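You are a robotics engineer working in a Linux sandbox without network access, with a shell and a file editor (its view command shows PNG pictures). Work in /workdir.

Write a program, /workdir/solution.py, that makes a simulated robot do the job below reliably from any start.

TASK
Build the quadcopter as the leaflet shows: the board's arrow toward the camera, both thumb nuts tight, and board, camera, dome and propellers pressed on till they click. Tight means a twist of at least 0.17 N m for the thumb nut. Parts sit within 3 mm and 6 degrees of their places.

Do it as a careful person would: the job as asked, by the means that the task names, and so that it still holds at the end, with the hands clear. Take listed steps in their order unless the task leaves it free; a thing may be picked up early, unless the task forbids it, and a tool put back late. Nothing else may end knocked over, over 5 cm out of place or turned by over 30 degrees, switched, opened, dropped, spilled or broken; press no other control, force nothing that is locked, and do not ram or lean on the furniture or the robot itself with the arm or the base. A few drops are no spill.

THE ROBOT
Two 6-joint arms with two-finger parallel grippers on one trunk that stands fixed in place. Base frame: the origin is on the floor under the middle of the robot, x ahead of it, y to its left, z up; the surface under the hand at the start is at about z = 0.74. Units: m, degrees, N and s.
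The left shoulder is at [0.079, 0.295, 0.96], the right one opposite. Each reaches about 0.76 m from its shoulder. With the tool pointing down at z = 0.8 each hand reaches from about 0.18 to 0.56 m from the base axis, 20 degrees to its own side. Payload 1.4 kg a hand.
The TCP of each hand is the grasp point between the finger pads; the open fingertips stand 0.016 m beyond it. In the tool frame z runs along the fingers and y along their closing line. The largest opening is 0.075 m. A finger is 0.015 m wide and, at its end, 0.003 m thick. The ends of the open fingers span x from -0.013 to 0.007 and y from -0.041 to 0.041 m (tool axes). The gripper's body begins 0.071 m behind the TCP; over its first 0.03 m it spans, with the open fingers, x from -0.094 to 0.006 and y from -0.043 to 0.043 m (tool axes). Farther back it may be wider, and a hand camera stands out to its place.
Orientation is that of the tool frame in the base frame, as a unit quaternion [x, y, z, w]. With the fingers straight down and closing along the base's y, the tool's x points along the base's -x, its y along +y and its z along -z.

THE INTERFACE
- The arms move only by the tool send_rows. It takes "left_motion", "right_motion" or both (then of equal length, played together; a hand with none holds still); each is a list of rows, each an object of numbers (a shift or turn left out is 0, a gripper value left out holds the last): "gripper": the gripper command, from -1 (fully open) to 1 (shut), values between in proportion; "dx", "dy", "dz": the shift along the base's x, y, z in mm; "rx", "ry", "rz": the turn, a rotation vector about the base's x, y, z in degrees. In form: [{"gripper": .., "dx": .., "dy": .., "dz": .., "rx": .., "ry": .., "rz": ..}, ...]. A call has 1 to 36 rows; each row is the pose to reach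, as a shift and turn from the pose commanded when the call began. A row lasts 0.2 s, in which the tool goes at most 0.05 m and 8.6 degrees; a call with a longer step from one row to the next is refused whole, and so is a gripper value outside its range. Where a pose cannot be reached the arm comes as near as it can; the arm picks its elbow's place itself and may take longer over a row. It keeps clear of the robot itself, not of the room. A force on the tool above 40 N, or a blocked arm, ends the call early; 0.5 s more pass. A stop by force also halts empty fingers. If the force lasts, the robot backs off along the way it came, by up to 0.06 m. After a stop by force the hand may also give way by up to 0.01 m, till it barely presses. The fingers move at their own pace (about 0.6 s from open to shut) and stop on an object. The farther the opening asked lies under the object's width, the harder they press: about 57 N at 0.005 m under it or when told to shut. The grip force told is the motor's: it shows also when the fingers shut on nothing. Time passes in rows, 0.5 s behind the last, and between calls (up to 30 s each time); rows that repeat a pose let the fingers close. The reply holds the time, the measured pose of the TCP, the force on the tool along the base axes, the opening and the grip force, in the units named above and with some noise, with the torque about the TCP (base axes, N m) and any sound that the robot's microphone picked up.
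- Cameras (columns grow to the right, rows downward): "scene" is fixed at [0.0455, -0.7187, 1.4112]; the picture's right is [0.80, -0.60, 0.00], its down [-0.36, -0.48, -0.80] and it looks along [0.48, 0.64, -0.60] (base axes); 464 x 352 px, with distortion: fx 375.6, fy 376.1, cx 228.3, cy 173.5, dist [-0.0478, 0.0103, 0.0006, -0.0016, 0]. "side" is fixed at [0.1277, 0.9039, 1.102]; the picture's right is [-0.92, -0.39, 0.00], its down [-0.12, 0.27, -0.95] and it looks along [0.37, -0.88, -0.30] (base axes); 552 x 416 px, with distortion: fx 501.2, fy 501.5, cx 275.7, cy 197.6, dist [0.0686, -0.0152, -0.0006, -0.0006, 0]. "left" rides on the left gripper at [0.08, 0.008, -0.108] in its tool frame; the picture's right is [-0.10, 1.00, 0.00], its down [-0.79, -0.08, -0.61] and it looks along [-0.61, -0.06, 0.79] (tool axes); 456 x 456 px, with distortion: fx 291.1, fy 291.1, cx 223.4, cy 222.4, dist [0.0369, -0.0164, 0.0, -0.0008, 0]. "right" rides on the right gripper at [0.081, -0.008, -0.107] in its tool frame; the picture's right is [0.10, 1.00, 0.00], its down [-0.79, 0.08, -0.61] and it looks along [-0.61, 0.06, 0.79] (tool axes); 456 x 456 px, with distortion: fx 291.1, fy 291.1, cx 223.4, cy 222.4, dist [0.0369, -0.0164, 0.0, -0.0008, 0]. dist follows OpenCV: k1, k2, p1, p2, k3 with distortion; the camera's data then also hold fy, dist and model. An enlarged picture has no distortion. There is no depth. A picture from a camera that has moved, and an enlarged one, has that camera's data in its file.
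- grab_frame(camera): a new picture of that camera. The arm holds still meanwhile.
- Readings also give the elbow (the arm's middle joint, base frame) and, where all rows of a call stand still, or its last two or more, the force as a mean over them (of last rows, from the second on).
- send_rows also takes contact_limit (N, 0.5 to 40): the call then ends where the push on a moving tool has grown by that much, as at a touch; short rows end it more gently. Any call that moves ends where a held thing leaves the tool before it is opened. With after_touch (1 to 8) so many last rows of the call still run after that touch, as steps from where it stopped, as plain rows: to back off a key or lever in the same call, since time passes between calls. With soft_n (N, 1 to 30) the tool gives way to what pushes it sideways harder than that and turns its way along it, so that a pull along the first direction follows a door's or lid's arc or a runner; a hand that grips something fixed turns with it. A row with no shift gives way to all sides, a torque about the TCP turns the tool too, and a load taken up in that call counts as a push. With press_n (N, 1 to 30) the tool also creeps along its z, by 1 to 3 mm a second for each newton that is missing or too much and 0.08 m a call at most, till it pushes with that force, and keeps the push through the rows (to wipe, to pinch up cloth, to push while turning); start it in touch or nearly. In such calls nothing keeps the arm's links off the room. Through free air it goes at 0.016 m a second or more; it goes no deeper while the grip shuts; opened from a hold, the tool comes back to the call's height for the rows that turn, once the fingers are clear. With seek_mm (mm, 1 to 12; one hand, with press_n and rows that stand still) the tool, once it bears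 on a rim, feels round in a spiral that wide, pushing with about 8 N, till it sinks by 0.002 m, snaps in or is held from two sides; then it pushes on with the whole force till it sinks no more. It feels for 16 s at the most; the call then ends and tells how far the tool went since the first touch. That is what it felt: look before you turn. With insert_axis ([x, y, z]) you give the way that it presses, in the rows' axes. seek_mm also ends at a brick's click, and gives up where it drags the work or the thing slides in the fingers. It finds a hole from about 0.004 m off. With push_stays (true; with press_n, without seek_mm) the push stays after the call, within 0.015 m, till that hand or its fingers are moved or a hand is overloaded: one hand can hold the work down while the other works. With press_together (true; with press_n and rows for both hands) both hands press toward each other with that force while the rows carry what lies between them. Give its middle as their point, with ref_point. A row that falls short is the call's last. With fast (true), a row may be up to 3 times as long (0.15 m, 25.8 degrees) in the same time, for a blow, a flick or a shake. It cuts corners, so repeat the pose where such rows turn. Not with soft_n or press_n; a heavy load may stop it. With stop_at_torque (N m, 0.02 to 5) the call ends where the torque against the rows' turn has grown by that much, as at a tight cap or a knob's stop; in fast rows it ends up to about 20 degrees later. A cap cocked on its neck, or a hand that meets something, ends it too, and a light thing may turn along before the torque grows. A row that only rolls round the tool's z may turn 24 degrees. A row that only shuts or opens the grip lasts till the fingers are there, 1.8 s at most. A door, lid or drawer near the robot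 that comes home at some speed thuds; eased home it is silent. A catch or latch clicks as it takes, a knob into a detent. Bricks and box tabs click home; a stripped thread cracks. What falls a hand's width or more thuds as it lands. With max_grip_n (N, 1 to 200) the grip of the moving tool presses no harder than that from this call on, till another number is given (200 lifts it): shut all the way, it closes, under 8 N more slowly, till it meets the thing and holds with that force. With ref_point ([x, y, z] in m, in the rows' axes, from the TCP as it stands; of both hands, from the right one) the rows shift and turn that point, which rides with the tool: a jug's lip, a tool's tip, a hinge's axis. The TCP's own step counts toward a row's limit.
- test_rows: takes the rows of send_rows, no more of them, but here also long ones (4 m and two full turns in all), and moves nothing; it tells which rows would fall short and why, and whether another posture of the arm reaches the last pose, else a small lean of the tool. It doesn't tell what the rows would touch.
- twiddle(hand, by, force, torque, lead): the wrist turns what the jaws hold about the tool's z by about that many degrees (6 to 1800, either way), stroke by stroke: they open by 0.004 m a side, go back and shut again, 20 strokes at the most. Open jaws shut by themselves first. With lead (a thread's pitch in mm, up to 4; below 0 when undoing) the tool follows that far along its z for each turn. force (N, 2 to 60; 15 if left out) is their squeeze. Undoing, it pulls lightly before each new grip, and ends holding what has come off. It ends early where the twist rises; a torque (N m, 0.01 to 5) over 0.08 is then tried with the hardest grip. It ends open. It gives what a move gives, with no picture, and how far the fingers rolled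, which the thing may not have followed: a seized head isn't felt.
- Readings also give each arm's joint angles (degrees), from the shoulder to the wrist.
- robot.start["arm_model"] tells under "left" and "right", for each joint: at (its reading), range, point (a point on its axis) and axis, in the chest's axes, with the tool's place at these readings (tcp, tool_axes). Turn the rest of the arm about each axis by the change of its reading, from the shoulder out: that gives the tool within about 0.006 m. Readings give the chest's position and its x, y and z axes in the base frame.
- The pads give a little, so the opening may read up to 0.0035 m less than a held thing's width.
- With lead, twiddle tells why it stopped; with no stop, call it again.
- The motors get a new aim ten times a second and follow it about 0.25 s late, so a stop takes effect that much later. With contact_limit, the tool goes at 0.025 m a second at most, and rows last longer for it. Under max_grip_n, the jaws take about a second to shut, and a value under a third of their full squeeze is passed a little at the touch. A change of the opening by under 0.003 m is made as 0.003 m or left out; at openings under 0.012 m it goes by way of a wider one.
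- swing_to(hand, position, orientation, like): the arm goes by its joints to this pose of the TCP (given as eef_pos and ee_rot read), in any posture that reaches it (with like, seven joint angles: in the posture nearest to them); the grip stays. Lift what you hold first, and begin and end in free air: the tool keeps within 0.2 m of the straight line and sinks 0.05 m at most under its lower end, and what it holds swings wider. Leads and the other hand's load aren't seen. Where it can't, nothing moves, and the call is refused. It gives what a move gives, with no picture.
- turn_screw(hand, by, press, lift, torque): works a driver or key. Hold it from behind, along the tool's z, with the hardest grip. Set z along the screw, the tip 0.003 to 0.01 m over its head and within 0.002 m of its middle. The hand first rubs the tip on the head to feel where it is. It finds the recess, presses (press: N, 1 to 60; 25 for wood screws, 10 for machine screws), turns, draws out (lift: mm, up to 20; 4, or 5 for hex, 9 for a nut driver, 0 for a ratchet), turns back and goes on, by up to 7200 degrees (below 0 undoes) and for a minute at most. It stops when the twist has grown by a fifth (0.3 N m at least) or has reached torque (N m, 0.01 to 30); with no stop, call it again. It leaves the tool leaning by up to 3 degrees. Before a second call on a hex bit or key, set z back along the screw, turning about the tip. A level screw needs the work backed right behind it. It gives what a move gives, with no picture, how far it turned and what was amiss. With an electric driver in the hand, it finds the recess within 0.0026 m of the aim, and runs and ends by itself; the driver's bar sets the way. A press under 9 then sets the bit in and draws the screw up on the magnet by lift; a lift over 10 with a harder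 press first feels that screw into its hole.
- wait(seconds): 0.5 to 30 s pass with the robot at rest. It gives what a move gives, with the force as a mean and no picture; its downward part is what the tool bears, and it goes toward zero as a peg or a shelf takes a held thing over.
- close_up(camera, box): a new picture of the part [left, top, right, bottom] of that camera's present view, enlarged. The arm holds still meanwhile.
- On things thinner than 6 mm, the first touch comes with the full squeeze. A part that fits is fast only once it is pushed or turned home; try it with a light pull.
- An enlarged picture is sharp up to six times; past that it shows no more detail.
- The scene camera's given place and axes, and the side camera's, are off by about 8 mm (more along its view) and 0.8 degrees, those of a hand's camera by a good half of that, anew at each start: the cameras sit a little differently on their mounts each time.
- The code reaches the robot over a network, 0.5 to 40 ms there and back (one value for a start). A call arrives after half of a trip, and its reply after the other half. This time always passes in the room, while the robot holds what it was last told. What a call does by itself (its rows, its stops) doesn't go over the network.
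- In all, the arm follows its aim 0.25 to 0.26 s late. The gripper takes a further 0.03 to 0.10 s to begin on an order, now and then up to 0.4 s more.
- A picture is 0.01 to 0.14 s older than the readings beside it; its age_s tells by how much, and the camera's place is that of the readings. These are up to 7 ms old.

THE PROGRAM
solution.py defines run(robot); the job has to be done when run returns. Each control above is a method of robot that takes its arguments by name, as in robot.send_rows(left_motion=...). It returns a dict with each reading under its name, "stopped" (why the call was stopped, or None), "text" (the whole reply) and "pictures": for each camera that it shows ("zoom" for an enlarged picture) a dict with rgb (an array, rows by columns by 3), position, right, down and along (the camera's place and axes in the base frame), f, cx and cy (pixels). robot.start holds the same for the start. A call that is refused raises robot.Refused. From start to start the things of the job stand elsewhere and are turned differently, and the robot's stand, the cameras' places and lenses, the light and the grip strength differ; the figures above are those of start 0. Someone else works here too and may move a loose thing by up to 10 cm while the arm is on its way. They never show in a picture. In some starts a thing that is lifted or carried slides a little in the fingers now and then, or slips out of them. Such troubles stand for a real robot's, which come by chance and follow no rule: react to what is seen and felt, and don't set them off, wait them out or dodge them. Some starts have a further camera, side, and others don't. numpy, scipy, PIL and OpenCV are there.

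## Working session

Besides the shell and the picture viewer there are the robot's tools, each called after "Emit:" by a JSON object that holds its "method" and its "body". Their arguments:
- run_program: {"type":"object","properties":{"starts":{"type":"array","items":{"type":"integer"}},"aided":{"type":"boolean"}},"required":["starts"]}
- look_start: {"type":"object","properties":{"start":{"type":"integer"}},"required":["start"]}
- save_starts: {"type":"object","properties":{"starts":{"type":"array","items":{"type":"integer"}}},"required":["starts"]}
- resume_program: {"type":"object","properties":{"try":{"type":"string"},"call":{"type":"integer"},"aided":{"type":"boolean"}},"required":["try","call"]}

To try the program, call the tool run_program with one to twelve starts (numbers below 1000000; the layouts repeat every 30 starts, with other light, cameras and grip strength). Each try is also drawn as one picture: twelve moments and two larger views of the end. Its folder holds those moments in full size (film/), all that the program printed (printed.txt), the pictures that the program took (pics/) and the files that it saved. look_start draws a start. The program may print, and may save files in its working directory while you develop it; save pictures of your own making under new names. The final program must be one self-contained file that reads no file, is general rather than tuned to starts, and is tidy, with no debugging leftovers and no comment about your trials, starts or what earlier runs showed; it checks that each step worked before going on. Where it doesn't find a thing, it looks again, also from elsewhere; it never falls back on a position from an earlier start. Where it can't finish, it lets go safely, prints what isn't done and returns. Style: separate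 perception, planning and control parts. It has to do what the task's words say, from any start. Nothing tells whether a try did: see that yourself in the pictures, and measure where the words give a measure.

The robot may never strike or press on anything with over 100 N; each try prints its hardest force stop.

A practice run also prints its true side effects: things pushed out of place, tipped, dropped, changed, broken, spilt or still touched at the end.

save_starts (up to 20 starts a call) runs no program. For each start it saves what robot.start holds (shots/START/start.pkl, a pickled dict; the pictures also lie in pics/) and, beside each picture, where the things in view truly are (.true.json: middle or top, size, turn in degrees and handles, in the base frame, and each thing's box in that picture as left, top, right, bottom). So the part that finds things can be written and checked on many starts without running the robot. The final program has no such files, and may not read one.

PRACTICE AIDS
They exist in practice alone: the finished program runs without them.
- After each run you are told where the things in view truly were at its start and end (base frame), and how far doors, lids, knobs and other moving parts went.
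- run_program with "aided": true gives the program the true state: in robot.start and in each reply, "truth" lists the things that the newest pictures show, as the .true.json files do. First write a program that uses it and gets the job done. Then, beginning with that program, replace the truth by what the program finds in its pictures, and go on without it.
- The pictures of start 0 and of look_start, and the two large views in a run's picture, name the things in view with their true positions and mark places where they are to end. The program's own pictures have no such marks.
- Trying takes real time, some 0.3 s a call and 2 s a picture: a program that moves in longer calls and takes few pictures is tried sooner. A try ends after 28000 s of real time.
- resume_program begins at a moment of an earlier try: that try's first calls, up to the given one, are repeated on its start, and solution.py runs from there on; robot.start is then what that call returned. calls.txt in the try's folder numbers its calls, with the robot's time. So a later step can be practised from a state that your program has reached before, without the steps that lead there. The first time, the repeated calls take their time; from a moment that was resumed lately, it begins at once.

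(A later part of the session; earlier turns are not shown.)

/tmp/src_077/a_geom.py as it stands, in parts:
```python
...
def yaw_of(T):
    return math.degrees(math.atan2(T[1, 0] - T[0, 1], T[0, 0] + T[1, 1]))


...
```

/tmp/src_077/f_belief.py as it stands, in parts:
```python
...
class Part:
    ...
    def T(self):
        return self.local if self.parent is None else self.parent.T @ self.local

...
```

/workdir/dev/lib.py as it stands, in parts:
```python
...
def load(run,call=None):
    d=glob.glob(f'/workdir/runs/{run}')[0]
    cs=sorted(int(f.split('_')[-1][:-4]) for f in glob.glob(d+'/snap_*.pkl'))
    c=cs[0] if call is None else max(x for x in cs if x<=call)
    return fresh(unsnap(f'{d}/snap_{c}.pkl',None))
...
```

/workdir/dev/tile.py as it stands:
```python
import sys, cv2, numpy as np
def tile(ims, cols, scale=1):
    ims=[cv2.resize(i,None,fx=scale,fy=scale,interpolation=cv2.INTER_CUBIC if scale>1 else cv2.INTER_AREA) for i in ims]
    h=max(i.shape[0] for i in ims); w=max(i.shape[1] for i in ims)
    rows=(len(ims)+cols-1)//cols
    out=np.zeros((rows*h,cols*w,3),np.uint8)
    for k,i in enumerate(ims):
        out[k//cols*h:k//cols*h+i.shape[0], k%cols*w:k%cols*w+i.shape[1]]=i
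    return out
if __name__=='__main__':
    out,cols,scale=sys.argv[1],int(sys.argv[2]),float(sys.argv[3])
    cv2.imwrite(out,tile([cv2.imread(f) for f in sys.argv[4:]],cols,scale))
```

```bash
cd /workdir && sed -n 1,330p src/h_plan.py
```

```text
# ======================================================================================
# Planning: grips, room for the gripper, and places on the table
# ======================================================================================

# How high over its seat a part first meets its fit, and how high it rests until it is fastened (mm).
FITS = {'camera': (4.5, 1.5), 'board': (4.5, 1.3), 'arm': (11, 0), 'plate': (18.3, 0.5), 'nut': (14.3, 6),
        'guard': (19.5, 0), 'prop': (8, 1.5), 'battery': (13, 0), 'dome': (7, 1.5)}
CLICKING = ('camera', 'board', 'prop', 'dome')


class Seat:
    """A place that the leaflet shows for a part: a pose on the hub, or on the part in another seat."""

    def __init__(self, base, kind, colour, x=0.0, y=0.0, z=0.0, yaw=0.0):
        self.base, self.kind, self.colour = base, kind, colour
        self.local = place(yaw=yaw) @ place(x * MM, y * MM, z * MM)
        self.entry, self.rest = np.array(FITS[kind]) * MM
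        self.part, self.done = None, False

    def __str__(self):
        return f'{self.colour} {self.kind}'

    @property
    def parent(self):
        return self.base.part if isinstance(self.base, Seat) else self.base

    @property
    def T(self):
        return self.parent.T @ self.local

    @property
    def off(self):
        """How far its part is believed to lie off it, along its own axes."""
        return (inv(self.local) @ self.part.local)[:3, 3]

    def poses(self):
        """All poses of a part that fill this seat."""
        return [self.T @ place(yaw=yaw) for yaw in range(0, 360, PERIODS.get(self.kind, 360) or 30)]

    def turn_like(self, goal):
        """Of the poses that fill this seat, settles on the one that is turned most like a goal."""
        self.local = inv(self.parent.T) @ min(self.poses(), key=lambda T: abs(wrap(yaw_of(inv(T) @ goal))))

    def is_filled(self, off):
        """Whether a part that lies off this seat by a twist is in it, fastened or not."""
        turned = abs(off[5]) if PERIODS.get(self.kind, 360) and self.kind != 'prop' else 0
        return (length(off[:2]) < 2.5 * MM and off[2] < 2 * MM + (0 if self.done else self.rest)
                and max(length(off[3:5]), turned) < 5 * DEG)


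def leaflet(hub):
    """The seats, step by step. The hub's camera is toward its -y, and the board's arrow toward the board's -y."""
    arms = {yaw: Seat(hub, 'arm', colour, REACH, yaw=yaw) for yaw, colour in ARM_COLOURS.items()}
    plate = Seat(hub, 'plate', 'black', 0, 0, BEAM)
    return [[Seat(hub, 'camera', 'red', 0, SOCKET_AT, DECK)], [Seat(hub, 'board', 'green', 0, 0, DECK)],
            list(arms.values()),
            [plate],
            [Seat(hub, 'nut', 'purple', side * STUD, 0, PLATE) for side in (-1, 1)],
            [Seat(arm, 'guard', 'yellow', 0, 0, BEAM) for arm in arms.values()],
            [Seat(arm, 'prop', PROP_COLOURS[yaw], 0, 0, MOTOR) for yaw, arm in arms.items()],
            [Seat(plate, 'battery', 'teal', 0, 0, PLATE - BEAM)], [Seat(hub, 'dome', 'white', 0, MAST_AT, MAST)]]


ANY = tuple(range(0, 360, 15))
TILTS = (-10, 0, 8, 16, 24, 32, 40, 48)
# Where a part may be pinched: the middle and the fingertips' height (mm), the width (mm), the headings, and a cost.
HOLDS = {
    'hub': [((0, MAST_AT, 30), 11.8, ANY, 0)],
    'camera': [((0, 0, 8), 22, (90, 270), 0), ((0, -5.5, 6), 29, (0, 180), 3)],
    'board': [((0, 0, 6.2), 36, (0, 90, 180, 270), 0)],
    'arm': [((-52, 0, 13), 16, (0, 180), 0), ((0, 0, 26.5), 27.9, ANY, 0.5)],
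    'plate': [((0, 0, 7), 44.2, (90, 270), 0)],
    'nut': [((0, 0, 9), 24.6, ANY, 0)],
    'guard': [((0, 0, 2.5), 39.2, ANY, 0), ((0, 0, 6.5), 39.2, ANY, 1.5)],
    'prop': [((0, 0, 3), 15, ANY, 0), ((0, 0, 9.8), 15, ANY, 3)],
    'battery': [((0, 0, 15), 36.7, (90, 270), 0), ((0, 0, 22), 36.7, (90, 270), 3)],
    'dome': [((0, 0, 2.5), 34.1, ANY, 0)],
}
# Where a part that lies on its side may also be pinched between its top and its bottom: the middle and the width (mm).
HOLDS_ACROSS = {
    'arm': [((-40, 0, 12.2), 24.4), ((-69, 0, 16.75), 13.5), ((0, -11.5, 21.5), 43), ((0, 11.5, 21.5), 43)],
    'battery': [((x, y, 15), 30) for x in (-13, 13) for y in (-20, 0, 20)], 'camera': [((0, 0, 12), 24)],
    'nut': [((0, 0, 10.5), 21)], 'prop': [((0, 0, 8), 16)], 'dome': [((0, 0, 8), 16)], 'board': [((0, 0, 6), 12)],
}
# The turns of the tool (degrees) with which a part may be set down on an edge, to drop onto its base when let go.
SLANTS = [(0, pitch, 0) for pitch in (0, -6, 6, -12, 12, -20, 20, -30, 30, -45, 45, -60, 60, -70, 70, -78, 78)]
SLANTS += [(-35, 0, 0), (35, 0, 0)]
PINCH = np.array([1, 0, 10]) * MM
FINGERTIP = np.array([(6.8, 0, 15), (5.1, 0, 16), (-3.3, 0, 16), (-5.4, 0, 15)]) * MM
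# The room left beside each finger when taking a part, and when letting it go.
TAKE_GAP, LEAVE_GAP = 6 * MM, 4 * MM
NUT_OPENING, EASY_REACH = 0.036, 0.6


def gripper_points():
    """Points along the edges of the shut gripper and of its camera, and how each moves with the opening."""
    camera, rails = box(74, 103, -20, 20, -137, -105, 'black'), box(-94, 7, -52, 52, -71, -58, 'black')
    model = Model([Solid(solid.rings, solid.colour) for solid in gripper_solids(0) + [camera, rails]])
    points, slides = [], []
    for a, b in model.edges[:, :2]:
        solid = np.searchsorted(model.first_corner, a, side='right') - 1
        hull, ends = model.hulls(model.corners)[solid], model.corners[[a, b]]
        finger, count = abs(hull[:, 1].mean()) > 0.5 * MM and np.ptp(hull[:, 1]) < 30 * MM, length(ends[1] - ends[0])
        points.append(np.linspace(*ends, int(count / (4 * MM if ends[0, 2] > -30 * MM else 10 * MM)) + 2))
        slides.append(np.full(len(points[-1]), np.sign(hull[:, 1].mean()) / 2 if finger else 0.0))
    points, slides = np.vstack(points), np.concatenate(slides)
    keep = np.unique(np.c_[np.rint(points / (2 * MM)), slides], axis=0, return_index=True)[1]
    return points[keep], np.outer(slides[keep], (0, 1, 0))


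GRIPPER_POINTS, GRIPPER_SLIDES = gripper_points()


def gripper_cloud(tools, openings):
    """The gripper's points at each of many tool poses."""
    points = GRIPPER_POINTS + GRIPPER_SLIDES * np.reshape(openings, (-1, 1, 1))
    return points @ tools[:, :3, :3].transpose(0, 2, 1) + tools[:, None, :3, 3]


def holding_down(hand, spot=None):
    """The pose on the hub at which a hand's shut fingertips hold it down, leaning out of the other hand's way.

    Unless another spot is given, they stand on the deck, across from the camera's socket.
    """
    spot = np.array([-22 * hand.side, MAST_AT, DECK]) * MM if spot is None else spot
    return pose(rz(90 - 10 * hand.side) @ rx(-47 * hand.side) @ DOWN, spot) @ place(z=-16 * MM)


class Relief:
    """The heights of some bodies on a grid: what is met by anything that comes straight down."""

    def __init__(self, bodies, corner, size, cell, floor):
        self.corner, self.cell = np.array(corner[:2]), cell
        self.heights = np.full([int(s / cell) for s in size], floor, np.float32)
        hulls = [hull for model, T in bodies for hull in model.hulls(apply(T, model.corners))]
        for hull in sorted(hulls, key=lambda h: h[:, 2].max()):
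            cells = np.rint((hull[:, :2] - self.corner)[:, ::-1] / cell * 16).astype(np.int32)
            cv2.fillConvexPoly(self.heights, cv2.convexHull(cells), float(hull[:, 2].max()), shift=4)

    @classmethod
    def of_table(cls, bodies):
        return cls(bodies, GRID[0, 0], np.array(GRID.shape[:2]) * CELL + 1e-6, CELL / 2, TABLE - 3 * MM)

    @classmethod
    def of_model(cls, model, lie):
        return cls([(model, lie)], (-0.12, -0.12), (0.24, 0.24), 0.5 * MM, -1.0)

    def grown(self, by):
        wider = copy.copy(self)
        wider.heights = cv2.dilate(self.heights, disc(round(by / self.cell)))
        return wider

    def under(self, points):
        cells = np.rint((points[..., :2] - self.corner) / self.cell).astype(int)
        return self.heights[tuple(np.clip(cells[..., k], 0, self.heights.shape[k] - 1) for k in (0, 1))]

    def clearance(self, clouds):
        return (clouds[..., 2] - self.under(clouds)).min(axis=-1)


def steepness(tools):
    """The whole degrees by which each tool points away from straight down."""
    return np.rint(np.degrees(np.arccos(np.clip(-tools[:, 2, 2], -1, 1))))


def levelled(up):
    """The least turn that makes a direction the vertical."""
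    axis = np.cross(up, (0, 0, 1))
    return pose(turn(axis / np.sinc(math.asin(length(axis)) / math.pi)))


def drops_back(model, lie, poses):
    """Whether a model that is let go on its lowest corner, in each of some poses, topples toward a lie."""
    ups, middle = poses[:, 2, :3], (model.corners.min(axis=0) + model.corners.max(axis=0)) / 2
    levers = middle - model.corners[np.argmin(ups @ model.corners.T, axis=1)]
    return np.sum(unit(levers) * unit(ups * (ups @ lie[2, :3])[:, None] - lie[2, :3]), axis=1) > 0.08


def upright_holds(kind):
    """Tool poses on a part that stands upright, with their widths and costs."""
    for (point, width, headings, cost), tilt in itertools.product(HOLDS[kind], TILTS):
        for heading in headings:
            R = aimed((0, 0, 0), heading, tilt)[:3, :3]
            offset = np.r_[(R @ PINCH)[:2], (FINGERTIP @ R[2]).min()]
            yield pose(R, np.array(point) * MM - offset), width * MM, cost + (tilt < 0)


def fallen_holds(kind):
    """Tool poses on a part from all round, with their widths and costs."""
    pinches = [(place(*np.add(point, (0, 0, up)) * MM, heading), width, cost)
               for point, width, headings, cost in HOLDS[kind] for heading in headings for up in (4, 8)]
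    pinches += [(pose(rx(side), np.array(point) * MM), width, 0)
                for point, width in HOLDS_ACROSS.get(kind, ()) for side in (-90, 90)]
    for (T, width, cost), pitch in itertools.product(pinches, range(0, 360, 10)):
        yield T @ pose(ry(pitch)) @ pose(None, -PINCH), width * MM, cost


class Grips:
    """Ways to hold a part: the tool's poses in its frame on taking it and on leaving it, the widths and the costs."""

    def __init__(self, model, picks, widths, costs, tools=None):
        self.model, self.picks, self.widths, self.costs = model, np.array(picks), np.array(widths), np.array(costs)
        self.tools = self.picks if tools is None else tools

    @classmethod
    def of_loose(cls, part, holds, lie, least_gap=3 * MM, up=(0, 0, 1)):
        """Those holds at which the open fingers come down past the part itself when it lies so, given its way up."""
        lie, grips = pose(lie[:3, :3]), cls(part.model, *zip(*holds))
        grips = grips.only(steepness(lie @ grips.picks) < 55)
        grips.costs = grips.costs + steepness(lie @ grips.picks) / 12
        lie = levelled(up) @ lie
        own = Relief.of_model(part.model, lie).grown(1.5 * MM)
        return grips.only(np.all([own.clearance(gripper_cloud(lie @ grips.picks, grips.widths + 2 * gap)) > 1 * MM
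                                  for gap in (least_gap, TAKE_GAP)], axis=0))

    @classmethod
    def of_askew(cls, part, room):
        """The grips on a part that lies askew, raised as far as the things round it ask, if both fingers still bite."""
        grips = cls.of_loose(part, fallen_holds(part.kind), part.T, 5 * MM, part.up)
        tools, lie = part.T @ grips.picks, levelled(part.up) @ pose(part.T[:3, :3])
        clouds = gripper_cloud(tools, grips.widths + 2 * TAKE_GAP)
        clearances = [room.margins[0].clearance(clouds + back * MM * part.up) for back in (0, 12, 24, 36)]
        lifts = np.maximum(3 * MM - np.min(clearances, axis=0), 0) / part.up[2]
        tools[:, :3, 3] += np.outer(lifts, part.up)
        grips = cls(part.model, inv(part.T) @ tools, grips.widths, grips.costs + lifts / (2 * MM))
        own, clouds = Relief.of_model(part.model, lie), gripper_cloud(lie @ grips.picks, grips.widths - 3 * MM)
        bites = np.min([-own.clearance(clouds[:, GRIPPER_SLIDES[:, 1] * side > 0]) for side in (-1, 1)], axis=0)
        return grips.only((lifts < 2 * MM) | (lifts < 12 * MM) & (bites > 4 * MM))

    @classmethod
    def of_held(cls, part):
        return cls(part.model, [inv(part.local)], [part.parent.opening], [0.0])

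    def only(self, keep):
        return Grips(self.model, self.picks[keep], self.widths[keep], self.costs[keep], self.tools[keep])

    def slanted(self, lie):
        """These grips at each slant that keeps the gripper over the table while it leaves the part to lie so.

        The nearer to upright the part is let go the better: a thin one that is set on its side drops on, not back.
        """
        lie, n = pose(lie[:3, :3]), len(self.picks)
        grips, floor = self.only(np.tile(np.arange(n), len(SLANTS))), apply(lie, self.model.corners)[:, 2].min()
        tools = lie @ grips.picks @ np.repeat([pose(turn(np.array(slant) * DEG)) for slant in SLANTS], n, axis=0)
        poses = tools @ np.linalg.inv(grips.picks)
        tools[:, 2, 3] += floor - (poses[:, 2, :3] @ self.model.corners.T).min(axis=1) - poses[:, 2, 3]
        grips.tools = inv(lie) @ tools
        slants, tilts = np.repeat(np.linalg.norm(SLANTS, axis=1), n), 180 - steepness(poses)
        grips.costs = grips.costs + slants / 12 + tilts / 4 + steepness(tools) / 24
        settles = (slants < 36) | drops_back(self.model, lie, poses)
        grips = grips.only((steepness(tools) < 65) & (tilts < 98) & settles)
        clouds = gripper_cloud(lie @ grips.tools, grips.widths + 2 * LEAVE_GAP)
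        return grips.only(clouds[..., 2].min(axis=1) > floor - 3 * MM)


class Room:
    """Rates tool poses by the arm's reach and by how near the gripper comes to things.

    A move that is under way is judged more leniently than one that is being chosen.
    """

    def __init__(self, bodies, unknown, under_way=False):
        self.relief, self.unknown = Relief.of_table(bodies), unknown
        self.margins = [self.relief.grown(by * MM) for by in (2, 6, 10)]
        self.least_gap, self.least_margin = (-0.5 * MM, -2.5) if under_way else (2 * MM, 0)

    def costs(self, hand, tools, openings):
        """The cost of coming straight down to each pose; infinite where that can't be done."""
        tools, openings = tools.reshape(-1, 4, 4), np.broadcast_to(openings, tools.shape[:-2]).ravel()
        margin = np.minimum(hand.gauge.margin(tools), hand.gauge.margin(raised(tools, 0.07)))
        costs, within = np.full(len(tools), np.inf), np.nonzero(margin > self.least_margin)[0]
        clouds = gripper_cloud(tools[within], openings[within])
        tight = [relief.clearance(clouds) < self.least_gap for relief in self.margins]
        trunk = np.any((clouds[..., 0] < 0.15) & (np.abs(clouds[..., 1]) < 0.2)
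                       | (np.linalg.norm(clouds[..., :2] - hand.linkage.foot[:2], axis=2) < 0.1), axis=1)
        unknown = np.mean(clouds[..., 2] < self.unknown.under(clouds), axis=1)
        roll = np.abs(hand.linkage.solve(tools[within])[:, 5])
        costs[within] = np.where(tight[0] | trunk, np.inf, 2.5 * tight[1] + tight[2] + 8 * np.sqrt(unknown)
                                 + 0.15 * np.maximum(12 - margin[within], 0) + (roll / 110) ** 2)
        return costs


class Move:
    """Which hand takes which part with which grip, and the pose that it brings it to.

    A move with a seat mounts the part there; one with a stroke rakes it over the table by that shift of the hand.
    """

    def __init__(self, cost, hand, part, tool, width, goal, stroke=None):
        self.cost, self.hand, self.part, self.tool, self.width, self.goal = cost, hand, part, tool, width, goal
        self.seat, self.stroke = None, stroke


def cheapest(moves):
    """The least costly of some moves, leaving out those that can't be made; or None."""
    return min((move for move in moves if move and np.isfinite(move.cost)), key=lambda move: move.cost, default=None)


def footprint(part, lie):
    """Points that cover the outline of a part from above when it lies so."""
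    own = Relief.of_model(part.model, lie)
    return np.unique(np.rint((np.argwhere(own.heights > 0) * own.cell + own.corner) / (4 * MM)), axis=0) * 4 * MM


def hooks(part, heading, toward):
    """Poses at which the shut fingertips stand behind an edge of a part, the spots that they catch, and a cost."""
    own = Relief.of_table([(part.model, part.T)])
    own.heights = np.maximum(own.heights, TABLE + 0.5 * MM)
    near, far, fingers = own.grown(2 * MM), own.grown(4 * MM), GRIPPER_POINTS[GRIPPER_POINTS[:, 2] > -40 * MM]
    steps, across = np.arange(-0.08, 0.08, 0.004), np.cross(toward, (0, 0, 1))
    shifts = np.array([pose(None, (x, y, 0)) for x in steps for y in steps])
    for roll, tilt in itertools.product((0, 90, -90), (0, 12, 24, 32, 40, 46, 52, 58)):
        tools = shifts @ aimed(part.middle, heading, tilt) @ place(yaw=roll)
        tools[:, 2, 3] += 1 * MM - far.clearance(fingers @ tools[0, :3, :3].T + tools[:, None, :3, 3])
        drawn = fingers @ tools[0, :3, :3].T + tools[:, None, :3, 3] + 0.018 * toward
        depths = -np.max([near.clearance(drawn + aside * MM * across) for aside in (-10, -5, 0, 5, 10)], axis=0)
        for k in np.nonzero(depths > 3 * MM)[0]:
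            spot = drawn[k, np.argmax(near.under(drawn[k]) - drawn[k, :, 2])]
            yield tools[k], spot, tilt / 12 + 400 * max(8 * MM - depths[k], 0) + 100 * (drawn[k, :, 2].min() - TABLE)


def slide(part, spot, step):
    """The poses that a part takes on the table while a spot of it is drawn along, step by step."""
    T, lie = place(*part.T[:2, 3], TABLE), pose(part.T[:3, :3], (0, 0, part.T[2, 3] - TABLE))
    local, corners = apply(inv(T), spot), apply(lie, part.model.corners)[:, :2]
    for count in itertools.count(1):
        lever = T[:2, :2] @ (local[:2] - corners.mean(axis=0))
        yaw = (lever[0] * step[1] - lever[1] * step[0]) / (corners.var(axis=0).sum() + lever @ lever)
        T = place(*(spot + count * step)[:2], TABLE, yaw_of(T) + yaw / DEG) @ place(*-local[:2])
        yield T @ lie
```

```bash
cd /workdir && python3 dev/sheet.py 078_start347 985 1092 1 right 256; sed -n 520,622p src/j_job.py; grep -n -A14 "def guard" src/c_parts.py; cat dev/far.py | head -60
```

```text
564 564
        log('SHUT', hand.opening / MM, twist_of(inv(seat.T @ move.tool) @ hand.T) / U)
        hand.set_opening(opening)
        arm.local = seat.local
        self.scene.belief.forget(arm, 1.5, 1.5)
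        self.scene.belief.doubt(self.scene.hub, 1, 1)
        self.rise(hand)

    def carry_out(self, move):
        """Makes a move; it stays among the planner's failures unless it comes to its end."""
        self.planner.failures.append(move)
        if move.stroke is not None:
            self.rake(move)
        else:
            if not move.hand.held:
                self.take(move)
            self.mount(move) if move.seat else self.set_down(move)
        self.planner.failures.pop()

    def left_to_do(self):
        return [[seat for seat in step if not seat.done] for step in self.steps if not all(s.done for s in step)]

    def advance(self):
        """Does the next thing that the job needs."""
        scene, planner, seats = self.scene, self.planner, self.left_to_do()[0]
        carrier = next((hand for hand in self.hands if hand.held), None)
        wanted = [part for part in scene.those('unseen') if not part.sought or part is scene.hub
                  or any(str(seat) == str(part) and not scene.those('loose', seat.kind, seat.colour) for seat in seats)]
        placed = [seat for seat in seats if seat.part]
        if wanted and (not carrier or wanted[0] is scene.hub):
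            self.search(wanted[0])
            if wanted[0].sought:
                raise Setback(f'the {wanted[0]} is not to be found')
        elif placed and seats[0].kind in CLICKING and not carrier:
            self.push_home(placed[0])
        elif placed == seats and not carrier:
            self.fasten(seats)
        else:
            seats = [seat for seat in seats if seat not in placed] or seats
            move = planner.onward(carrier, seats) if carrier else planner.next_move(seats)
            if move is None:
                for part in scene.those('loose', seats[0].kind):
                    part.state = 'unseen'
                raise Setback(f'no way is found to go on with the {seats[0]}')
            log('MOVE', move.part, move.hand.name, move.cost, 'tilt', 180 - tilt_of(move.tool), move.part.T[:2, 3] * 100, move.goal[:2, 3] * 100, yaw_of(move.goal), 'seat' if move.seat else 'aside')
            self.carry_out(move)

    def recover(self):
        """Frees both hands from what they press on or hold still, and notes whether a part was lost."""
        for hand in self.hands:
            hand.ease()
            if hand.held and not hand.holding:
                part, hand.held = hand.held, None
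                part.local, part.parent, part.state, part.dropped = place(*part.T[:2, 3], TABLE), None, 'unseen', True
            elif hand.gripping and not hand.held:
                hand.set_opening(hand.opening + 2 * LEAVE_GAP)
        for hand in self.hands:
            if self.lowest(hand, hand.T) < CARRY - 0.01:
                hand.line(self.above(hand, hand.T), free=False)
        self.scene.belief.doubt(self.scene.hub, 3, 3)

    def put_away(self, hand):
        """Lays down what a hand still holds, on a free place or else gently on what is below it."""
        try:
            move = self.planner.aside(hand.held)
            if move:
                self.set_down(move)
        except Setback:
            self.recover()
        if hand.held:
            hand.line(raised(hand.T, -self.lowest(hand, hand.T) - 0.003), free=False, contact_limit=8)
            self.let_go(hand)

    def build(self):
        """Goes on, and recovers from setbacks, until the job is done or there have been too many of them."""
        setbacks, shaken = 0, False
        for _ in range(MOST_STEPS):
            if not self.left_to_do() or setbacks >= MOST_SETBACKS:
                return
            try:
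                if shaken:
                    shaken = False
                    self.recover()
                self.advance() if self.planner else self.survey()
            except self.troubles as trouble:
                print(f'Setback: {trouble}.')
                log('SETBACK', trouble)
                setbacks, shaken = setbacks + 1, True
            checkpoint(self, shaken)

    def finish(self):
        """Lets go of everything, takes the hands clear, and tells what is not done."""
        with contextlib.suppress(*self.troubles):
            self.recover()
        for hand in self.hands:
            with contextlib.suppress(*self.troubles):
                if hand.held:
                    self.put_away(hand)
                self.rest(hand)
        for seat in sum(self.left_to_do(), []):
            print(f'Not done: the {seat}.')
        for seat in self.arms:
            if seat.done and abs(seat.off[1]) > CROOKED:
                print(f'Not straight: the motor of a {seat} stands {abs(seat.off[1]) / MM:.1f} mm aside.')
57:def guard_solids(colour):
58-    solids = (bow(0, 14.95, 19.6, 0, 360, 0, 11.9, colour, 20) + bow(-28, 2.6, 6.6, 0, 360, 0, 4.8, colour, 12)
59-              + bow(0, 56.1, 59.1, -70, 70, 21, 28, colour, 14) + [box(-23, -19, -3, 3, 0, 4.8, colour, 'outline')])
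60-    for yaw in (-62, 0, 62):
61-        solids += [box(18.6, 58.9, -1.9, 1.9, 0, 3.4, colour).turned(yaw),
62-                   box(56.4, 58.9, -1.9, 1.9, 3.4, 21, colour).turned(yaw)]
63-    return solids
64-
65-
66-def plate_solids(colour):
67-    half = [box(42, 62, -11.9, 11.9, 0, 3.9, colour), patch(circle(STUD, 0, 3.7, 16), 3.9, 'steel'),
68-            box(19.4, 22.1, -40.8, 40.8, 4, 16.3, colour), box(-19.4, 19.4, 38.4, 40.8, 4, 16.3, colour)]
69-    return [prism(cut_rectangle(42, 44, 14), 0, 4, colour)] + half + [solid.turned(180) for solid in half]
70-
71-
exec(open('/workdir/dev/lib.py').read())
seen={}
for d in sorted(glob.glob('/workdir/runs/*_start*')):
    if len(glob.glob(d+'/snap_*.pkl'))>=15 and int(os.path.basename(d)[:3])>=46 and not os.path.basename(d).startswith('064_start26'): seen[int(d.split('start')[1])%30]=os.path.basename(d)
half=int(sys.argv[1]); only=[int(x) for x in sys.argv[2:]]
for k,run in sorted(seen.items()):
    if (k not in only) if only else k%2!=half: continue
    n=[i for i,p in enumerate(load(run).scene.parts) if p.state=='loose' and min(length(p.T[:2,3]-(0.06,s*.3)) for s in(1,-1))>.615]
    for i in n:
        b=load(run); pl=b.planner; p=b.scene.parts[i]; rng=np.random.default_rng(100*k+i)
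        if pl.site is None: pl.choose_site()
        old=p.T
        for _ in range(500):
            a=rng.uniform(0,7); T=pose(None,rng.uniform(.04,.1)*np.array([np.cos(a),np.sin(a),0]))@old
            c=apply(T,p.model.corners)
            if .68<(pl.overreach(T)+.6)<.74 and not pl.blockers(p,T) and np.mean(pl.unknown.under(c)>TABLE)<.7: break
        else: continue
        p.local=T; out=[]; t=time.time(); r0=(pl.overreach(T)+.6); ok=False
        for step in range(8):
            if pl.aside(p): ok=True; break
            m=pl.uncover(p)
            if m is None: break
            out.append(f'{"rake" if m.stroke is not None else "clear"} {m.part.kind} {m.cost:.0f}'); m.part.local=m.goal
        print(k,i,p.kind,(T[:2,3]*100).round(),round(yaw_of(T)),f'{r0:.3f}','OK' if ok else 'FAIL',out,round(time.time()-t),flush=True)
```

View /workdir/v/sheet.png

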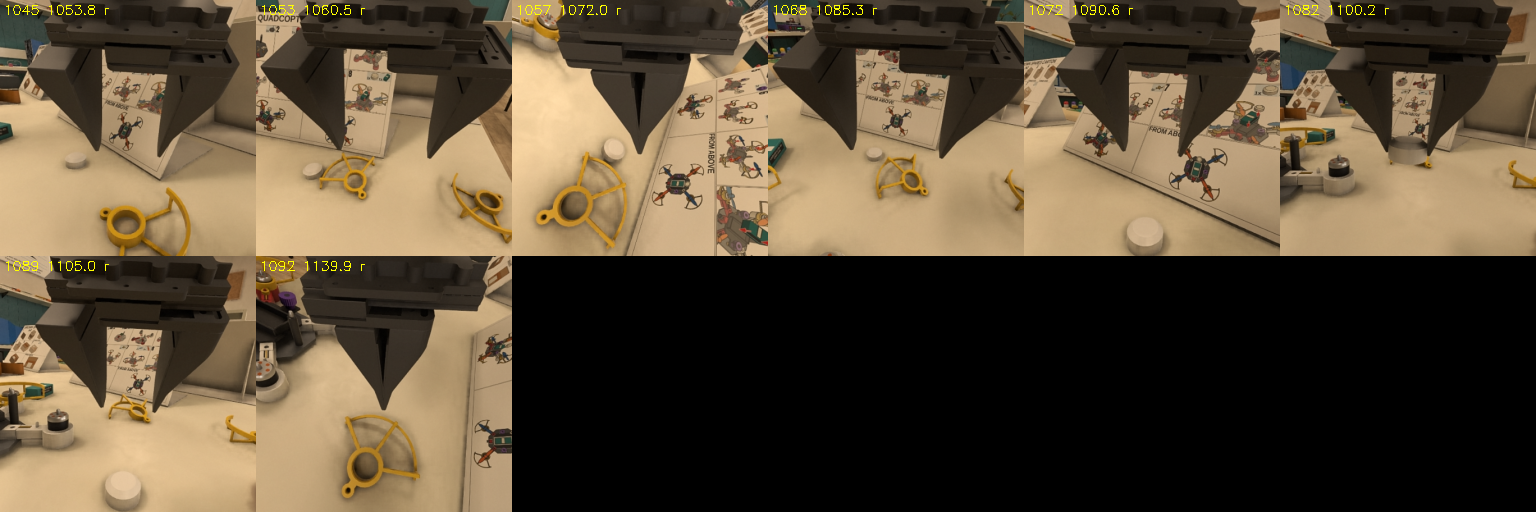

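```bash
cd /workdir && cat dev/lib.py | head -40; grep -n "lies\|def fallen\|def askew\|def up" src/[b-g]*.py; grep -n -A22 "def resting_lies\|def lies" src/*.py | head -60; for d in runs/*_start*; do n=${d##*start}; if [ $((n%30)) = 17 ] && [ -f $d/log.txt ]; then echo $d $(ls $d/snap_*.pkl 2>/dev/null | wc -l); fi; done | tail -4; nproc; cat dev/askew.py | head -40
```

```text
import sys,os,json,pickle,time,glob
sys.path.insert(0,'/workdir/dev')
for f in sorted(glob.glob('/workdir/src/*.py')): exec(compile(open(f).read(),f,'exec'))
from tile import tile
np.set_printoptions(linewidth=220,suppress=True,precision=2)
U=np.array([MM]*3+[DEG]*3)
def overlay(view,items,scale=2,flip=True):
    im=np.clip(view.rgb*np.array([190,185,170]),0,255).astype(np.uint8)[:,:,::-1]
    im=cv2.resize(im,None,fx=scale,fy=scale,interpolation=cv2.INTER_CUBIC)
    for k,(m,T) in enumerate(items):
        o=Outline(view,m,T,[x for j,x in enumerate(items) if j!=k],spacing=5/scale)
        for q,s in zip(view.pixels(apply(T,o.points)),o.signed):
            x,y=((q+.5)*scale-.5).round().astype(int); im[y:y+1+(scale>1.4),x:x+1+(scale>1.4)]=(0,255,0) if s else (255,0,255)
    return im[::-1,::-1].copy() if flip else im
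exec(open('/workdir/dev/hooks.py').read())
DEV.f=sys.stdout; DEV.show=False
def topview(b,extra=()):
    sc=b.scene; s=900; im=np.full((int(.76*s),int(1.4*s),3),60,np.uint8)
    px=lambda p:np.c_[(.7-p[...,1])*s,(.86-p[...,0])*s].round().astype(np.int32)
    if b.planner is not None:
        for q in px(GRID[b.planner.unknown.heights<TABLE]): cv2.rectangle(im,tuple(q-2),tuple(q+2),(170,170,170),-1)
    items=[(p.model,p.T) for p in sc.parts if p.state!='unseen']+list(extra); hs=[]
    for m,T in items:
        for h,f in zip(m.hulls(apply(T,m.corners)),m.features): hs.append((h[:,2].max(),px(h),np.clip(np.linalg.solve(TO_FEATURE,f)[::-1]*235,0,255)))
    for z,q,c in sorted(hs,key=lambda x:x[0]): cv2.fillConvexPoly(im,cv2.convexHull(q),tuple(map(float,c)))
    return im
exec(open('/workdir/dev/xl.py').read())
def load(run,call=None):
    d=glob.glob(f'/workdir/runs/{run}')[0]
    cs=sorted(int(f.split('_')[-1][:-4]) for f in glob.glob(d+'/snap_*.pkl'))
    c=cs[0] if call is None else max(x for x in cs if x<=call)
    return fresh(unsnap(f'{d}/snap_{c}.pkl',None))
def picmap(run):
    """call number -> picture dict"""
    d=glob.glob(f'/workdir/runs/{run}')[0]
    cs=[int(l.split()[0]) for l in open(d+'/calls.txt') if l.split()[-1] in('grab_frame','close_up')]
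    fs=sorted((f for f in glob.glob(d+'/pics/*.json') if not os.path.basename(f).startswith('000') and 'true' not in f),key=lambda f:int(os.path.basename(f).split('_')[0]))
    if len(cs)!=len(fs): print('count differs',len(cs),len(fs))
    return dict(zip(cs,fs))
def pic(f): return dict(json.load(open(f)),rgb=cv2.imread(f[:-4]+'png')[:,:,::-1].copy())
src/d_fit.py:98:        """Offsets (pixels) and strengths of the likeliest edges that lie across each point."""
src/f_belief.py:14:def lies_of(model, period):
src/f_belief.py:35:        self.lies, self.lookalikes = lies_of(self.model, self.period), lookalikes_of(self.model)
src/f_belief.py:55:    def askew(self):
src/f_belief.py:60:    def fallen(self):
src/f_belief.py:64:    def up(self):
src/f_belief.py:71:        """Notes where it lies loose; if that is nearly upright on the table, it is taken to be so exactly."""
src/f_belief.py:82:    A part that lies askew has more freedom than that, and is simply taken to be where it was last seen.
src/f_belief.py:140:    def update(self, hand, part, fit):
src/g_scene.py:254:        """Whether a spot lies within a hand's last view."""
src/g_scene.py:259:        """Places on the table where pixels that no known body explains suggest a part, the likeliest first."""
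src/g_scene.py:323:        for lie, height in itertools.product(part.lies, (0, 0.022, 0.044)):
src/g_scene.py:365:        """The likeliest spot, away from those visited, at which a part like this seemed to show; or None."""
src/g_scene.py:419:        """How a mounted part lies off its seat, as a twist; None if it can't be made out."""
src/f_belief.py:14:def lies_of(model, period):
src/f_belief.py-15-    """The ways in which a model may lie at z = 0: upright, on a side that does not leave it too high, upside down."""
src/f_belief.py-16-    sides = {0: [rx(90)], 180: [rx(90), ry(90)]}.get(period, [rx(90), rx(-90), ry(90), ry(-90)])
src/f_belief.py-17-    turns = [np.eye(3), *[R for R in sides if np.ptp(model.corners @ R[2]) < 0.045], rx(180)]
src/f_belief.py-18-    return [pose(R, (0, 0, -(model.corners @ R[2]).min())) for R in turns]
src/f_belief.py-19-
src/f_belief.py-20-
src/f_belief.py-21-def lookalikes_of(model):
src/f_belief.py-22-    """The quarter and half turns about a model's axis, at half its height, that leave its size much the same."""
src/f_belief.py-23-    size = np.ptp(model.corners, axis=0)
src/f_belief.py-24-    centre, turns = np.array([0, 0, size[2] / 2]), Rotation.create_group('O').as_matrix()
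src/f_belief.py-25-    return [pose(R, centre - R @ centre) for R in sorted(turns, key=lambda R: -np.trace(R))
src/f_belief.py-26-            if np.abs(np.abs(R) @ size - size).max() < 8 * MM]
src/f_belief.py-27-
src/f_belief.py-28-
src/f_belief.py-29-class Part:
src/f_belief.py-30-    """A piece of the kit. It is 'unseen', 'loose' on the table, 'held' by a hand, or 'mounted' on another part."""
src/f_belief.py-31-
src/f_belief.py-32-    def __init__(self, kind, colour):
src/f_belief.py-33-        self.kind, self.colour, self.period = kind, colour, PERIODS.get(kind, 360)
src/f_belief.py-34-        self.model = Model(SOLIDS[kind](colour))
src/f_belief.py-35-        self.lies, self.lookalikes = lies_of(self.model, self.period), lookalikes_of(self.model)
src/f_belief.py-36-        self.state, self.parent, self.local = 'unseen', None, None
runs/041_start107 0
runs/044_start137 0
runs/045_start167 0
runs/049_start317 8
2
"""offline bench for find_askew on stored pictures"""
exec(open('/workdir/dev/lib.py').read())
class Fake:
    Refused=KeyError
    def __init__(s,pm): s.pm=pm
    def wait(s,**k): raise KeyError
    def grab_frame(s,camera): return {'pictures':{camera:s.p}}
    def close_up(s,camera,box):
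        l,t,r,b=box; k=456/(r-l)
        v=View(s.p,(1,1,1)); im=cv2.resize(v.rgb[t:b,l:r],(456,456),interpolation=cv2.INTER_CUBIC)
        z=dict(s.p,rgb=im,f=v.f*k,cx=(v.centre[0]-l+.5)*k-.5,cy=(v.centre[1]-t+.5)*k-.5,dist=0)
        for c in (s.c+1,s.c+2):
            if c in s.pm and 'zoom' in s.pm[c] and s.real:
                q=pic(s.pm[c]); w=View(q,(1,1,1))
                if np.allclose(q['position'],s.p['position'],atol=1e-3) and w.holds(w.pixels(np.r_[v.rays(np.array([(l+r)/2,(t+b)/2])),1.]),150): z=q; print('   (real zoom)'); break
        return {'pictures':{'zoom':z}}
def bench(run,call,name,n=3,at=None,real=True):
    b=load(run,call); sc=b.scene; pm=picmap(run); f=Fake(pm); f.real=real; ims=[]
    p=min((q for q in sc.parts if str(q)==name),key=lambda q:0 if at is None else length(q.T[:2,3]-at))
    for c in [c for c in pm if c>call and 'zoom' not in pm[c]][:n]:
        f.p,f.c=pic(pm[c]),c; h=[h for h in b.hands if h.name in os.path.basename(pm[c])][0]
        for g in b.hands: g.robot=f; g.held=None; g.opening=WIDE; g.read=g.linkage.frames(g.gauge.joints(station(g,0)))[0]
        h.read=camera_pose(f.p)@inv(h.told_mount); h.swaying=False
        if p.state=='held': p.local=place(*(at if at is not None else h.T[:2,3]),TABLE); p.parent=None
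        elif at is not None: p.local=place(*at,TABLE)
        p.state='unseen'; p.dropped=True; DEV.calls=c
        v=sc._view(h); t=time.time(); sc.find_askew(h,p); print('>>',run,c,p.state,p.T[:3,3]*100,round(tilt_of(p.T)),f'{time.time()-t:.1f}s')
        items=[(p.model,inv(h.T@h.mount)@p.T)] if p.state=='loose' else []
        im=overlay(v,items+[],2)
        if items:
            q=(911-2*v.pixels(apply(inv(h.T@h.mount),p.middle))).astype(int).clip(128,912-128); im=im[q[1]-128:q[1]+128,q[0]-128:q[0]+128]
        im=cv2.resize(im,(256,256),interpolation=cv2.INTER_AREA); cv2.putText(im,f'{run[-3:]} {c}',(3,14),0,.5,(0,0,255)); ims.append(im)
    return ims
CASES=[('064_start230',129,'red camera',3,(.31,-.04)),('064_start237',639,'black plate',3,(.39,-.04)),('064_start238',1467,'teal battery',3,(.35,0)),
('064_start243',380,'green board',3,(.36,.02)),('064_start261',1722,'white dome',3,(.49,.30)),('064_start235',1518,'white dome',9,(.445,.018)),('064_start232',565,'red camera',3,(.37,.02)),('064_start229',162,'red camera',3,(.31,-.06))]
if __name__=='__main__':
    ims=[]
    for k in (map(int,sys.argv[1:]) if sys.argv[1:] else range(len(CASES))): ims+=bench(*CASES[k][:4],np.array(CASES[k][4]))
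    while len(ims)%6: ims.append(0*ims[0])
    cv2.imwrite('/workdir/v/askew.png',np.vstack([np.hstack(ims[k:k+6]) for k in range(0,len(ims),6)]))
```

```bash
cd /workdir && cat dev/ends.py; python3 dev/ends.py 078
```

```text
"""ends.py RUN: a sheet of the last plain hand-camera picture of each try"""
import cv2,glob,sys,os,numpy as np
d=sorted(glob.glob(f'/workdir/runs/{sys.argv[1]}_*')); ims=[]
for x in d:
    fs=sorted((f for f in glob.glob(x+'/pics/*.png') if f.endswith(('left.png','right.png'))),key=lambda f:int(os.path.basename(f).split('_')[0]))
    im=cv2.imread(fs[-1])[:400].copy(); cv2.putText(im,x[-3:],(4,20),0,.7,(0,0,255),2); ims.append(im)
while len(ims)%4: ims.append(0*ims[0])
cv2.imwrite('/workdir/v/ends.png',np.vstack([np.hstack(ims[k:k+4]) for k in range(0,len(ims),4)]))
```

```bash
cd /workdir && sed -n 36,78p src/f_belief.py; sed -n 300,362p src/g_scene.py; ls -d runs/*_start317 runs/*_start287 runs/*_start257 runs/*_start227; ls runs/049_start317 | grep snap | tr '\n' ' '
cat > /tmp/u1.py <<'PY'
exec(open('/workdir/dev/lib.py').read())
b=load('049_start317',99999); sc=b.scene; pl=b.planner
for p in sc.parts: print(p,p.state,(p.T[:2,3]*100).round() if p.local is not None else None, round(yaw_of(p.T)) if p.local is not None else None)
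PY
timeout 60 python3 /tmp/u1.py
```

```text
        self.state, self.parent, self.local = 'unseen', None, None
        self.sought = self.dropped = False

    def __str__(self):
        return f'{self.colour} {self.kind}'

    @property
    def T(self):
        return self.local if self.parent is None else self.parent.T @ self.local

    @property
    def middle(self):
        return apply(self.T, (self.model.corners.min(axis=0) + self.model.corners.max(axis=0)) / 2)

    @property
    def root(self):
        return self.parent.root if isinstance(self.parent, Part) else self

    @property
    def askew(self):
        """Whether it is loose, but does not stand upright on the table."""
        return self.state == 'loose' and (tilt_of(self.local) > 1 or self.local[2, 3] > TABLE + 1 * MM)

    @property
    def fallen(self):
        return self.state == 'loose' and tilt_of(self.local) > 20

    @property
    def up(self):
        """The way along which fingers come clear of it: the vertical, turned to run along its own faces."""
        vertical = self.T[2, :3]
        kept = np.arange(3) == np.argmax(np.abs(vertical))
        return self.T[:3, :3] @ unit(vertical * (kept if self.period or kept[2] else (1, 1, 0)))

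    def lie_at(self, T):
        """Notes where it lies loose; if that is nearly upright on the table, it is taken to be so exactly."""
        upright = tilt_of(T) < 5 and T[2, 3] < TABLE + 5 * MM
        self.state, self.parent, self.local = 'loose', None, place(*T[:2, 3], TABLE, yaw_of(T)) if upright else T

    def rides_on(self, other):
        return self.parent is other or (isinstance(self.parent, Part) and self.parent.rides_on(other))


                part.state, part.sought = 'loose', False
                self.belief.update(hand, part, fit)
                self._check_lie(hand, zoom, part)
                return True
        part.local = last
        return False

    def _suspects(self, hand, part):
        """Spots at which a lost part may show or last lay on its side, the nearest first, each with its point there."""
        view, known, found = hand.view, self._around(hand, hand.view), []
        masks, covered = colour_masks(view), cv2.erode(silhouette(view, known).astype(np.uint8), disc(2)) > 0
        masks['faint'] = masks['faint'] & ~silhouette(view, known, 5) | masks['table'] & covered
        for name, point, radius, least in [TELLTALES[str(part)]] + [WHITE_BODY] * (str(part) == 'white arm'):
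            signs = masks[name] & ~silhouette(view, known, 2, SHOWING_AS.get(name, [name]))
            spots = self._seeds(hand, (name, point, radius, least / 2), {name: signs, 'table': False}, known[:1])
            found += [(spot, np.array(point) * MM) for spot in spots]
        if tilt_of(part.T) > 20 and self._shows(hand, part.middle):
            found.append((part.middle, apply(inv(part.T), part.middle)))
        return sorted(found, key=lambda suspect: length(suspect[0] - part.middle))

    def _guesses(self, hand, part, spot, point):
        """Poses in a hand's camera with a part's point seen at a spot: in each lie, on the table or on other things."""
        camera = hand.T @ hand.mount
        for lie, height in itertools.product(part.lies, (0, 0.022, 0.044)):
            turned, ray = apply(lie, point), spot - camera[:3, 3]
            at = spot + ray * (TABLE + height + turned[2] - spot[2]) / ray[2]
            for yaw in range(0, 360 if abs(lie[2, 2]) < 0.5 else part.period or 1, 15):
                yield inv(camera) @ place(*at, yaw) @ pose(None, -turned) @ lie

    def find_askew(self, hand, part):
        """Searches a hand's last view for a lost part that may have fallen over, or onto other things."""
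        view, model, others = hand.view, part.model, self._around(hand, hand.view)
        for spot, point in self._suspects(hand, part)[:4]:
            trials = [shift_into_place(view, model, T, others[:1], 0.03 * view.f / T[2, 3])
                      for T in self._guesses(hand, part, spot, point) if T[2, 3] > 0.05]
            fits = [refine([view], model, trial.T, spread(8, 15), others, (10, 6, 4, 3))
                    for trial in sorted(trials, key=lambda trial: -trial.score * trial.count ** 0.5)[:14]]
            log('askew?', part, spot * 100, len(trials), [(round(fit.score, 2), round(fit.count), np.round(colour_match(view, model, fit.T, others), 1).tolist()) for fit in sorted(fits, key=lambda f: -f.score)[:4]])
            fits = [fit for fit in fits if fit.score > FOLLOWED and fit.count > 8
                    and min(colour_match(view, model, fit.T, others)) > 0.55]
            if fits and self._confirm_askew(hand, part, sorted(fits, key=evidence)[::-1][:6], others):
                return

    def _confirm_askew(self, hand, part, fits, others):
        """Tests some fits of a lost part in an enlarged picture, and keeps the best if it rests on something."""
        model, zoom = part.model, self._zoom(hand, part.model, fits[0].T)

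        def best(starts):
            return max((refine([zoom], model, T, spread(8, 10), others, (16, 12, 8, 5, 3)) for T in starts),
                       key=evidence)

        fit = best(fit.T for fit in fits)
        fit = best(fit.T @ other for other in part.lookalikes)
        T = hand.T @ hand.mount @ fit.T
        gap = min([apply(T, model.corners)[:, 2].min() - TABLE]
                  + [model.gap(body, inv(fit.T) @ at) for body, at in others])
        log('askew', part, fit.score, fit.count, T[:3, 3] * 100, tilt_of(T), gap / MM)
        show(self, hand, zoom, 'askew', [(model, fit.T)])
        if fit.score > (FOLLOWED if part.colour in HUES else FOUND) and fit.count > 30 and abs(gap) < 7 * MM:
            part.lie_at(T)
            part.sought = False
            self.belief.forget(part, 4, 4)
        return part.state == 'loose'
runs/049_start317
runs/052_start227
runs/063_start257
runs/073_start287
snap_115.pkl snap_133.pkl snap_151.pkl snap_162.pkl snap_182.pkl snap_202.pkl snap_77.pkl snap_95.pkl grey hub loose [49. -1.] -90
black plate loose [ 48. -15.] 180
teal battery loose [56. 13.] 132
red arm loose [40. 27.] 78
red arm loose [ 45. -38.] -143
white arm loose [47. 29.] 138
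white arm loose [ 46. -24.] 96
yellow guard loose [62. 20.] 90
yellow guard loose [60. 34.] 75
yellow guard loose [ 61. -22.] -78
yellow guard loose [ 64. -39.] 128
blue prop loose [46. 37.] 26
blue prop loose [ 36. -34.] 18
orange prop loose [29. -1.] 78
orange prop loose [32. 30.] 89
green board loose [30. 18.] -79
red camera loose [36. -3.] -140
purple nut loose [41. 10.] 0
purple nut loose [33. 12.] 0
white dome loose [69. -4.] 0
```

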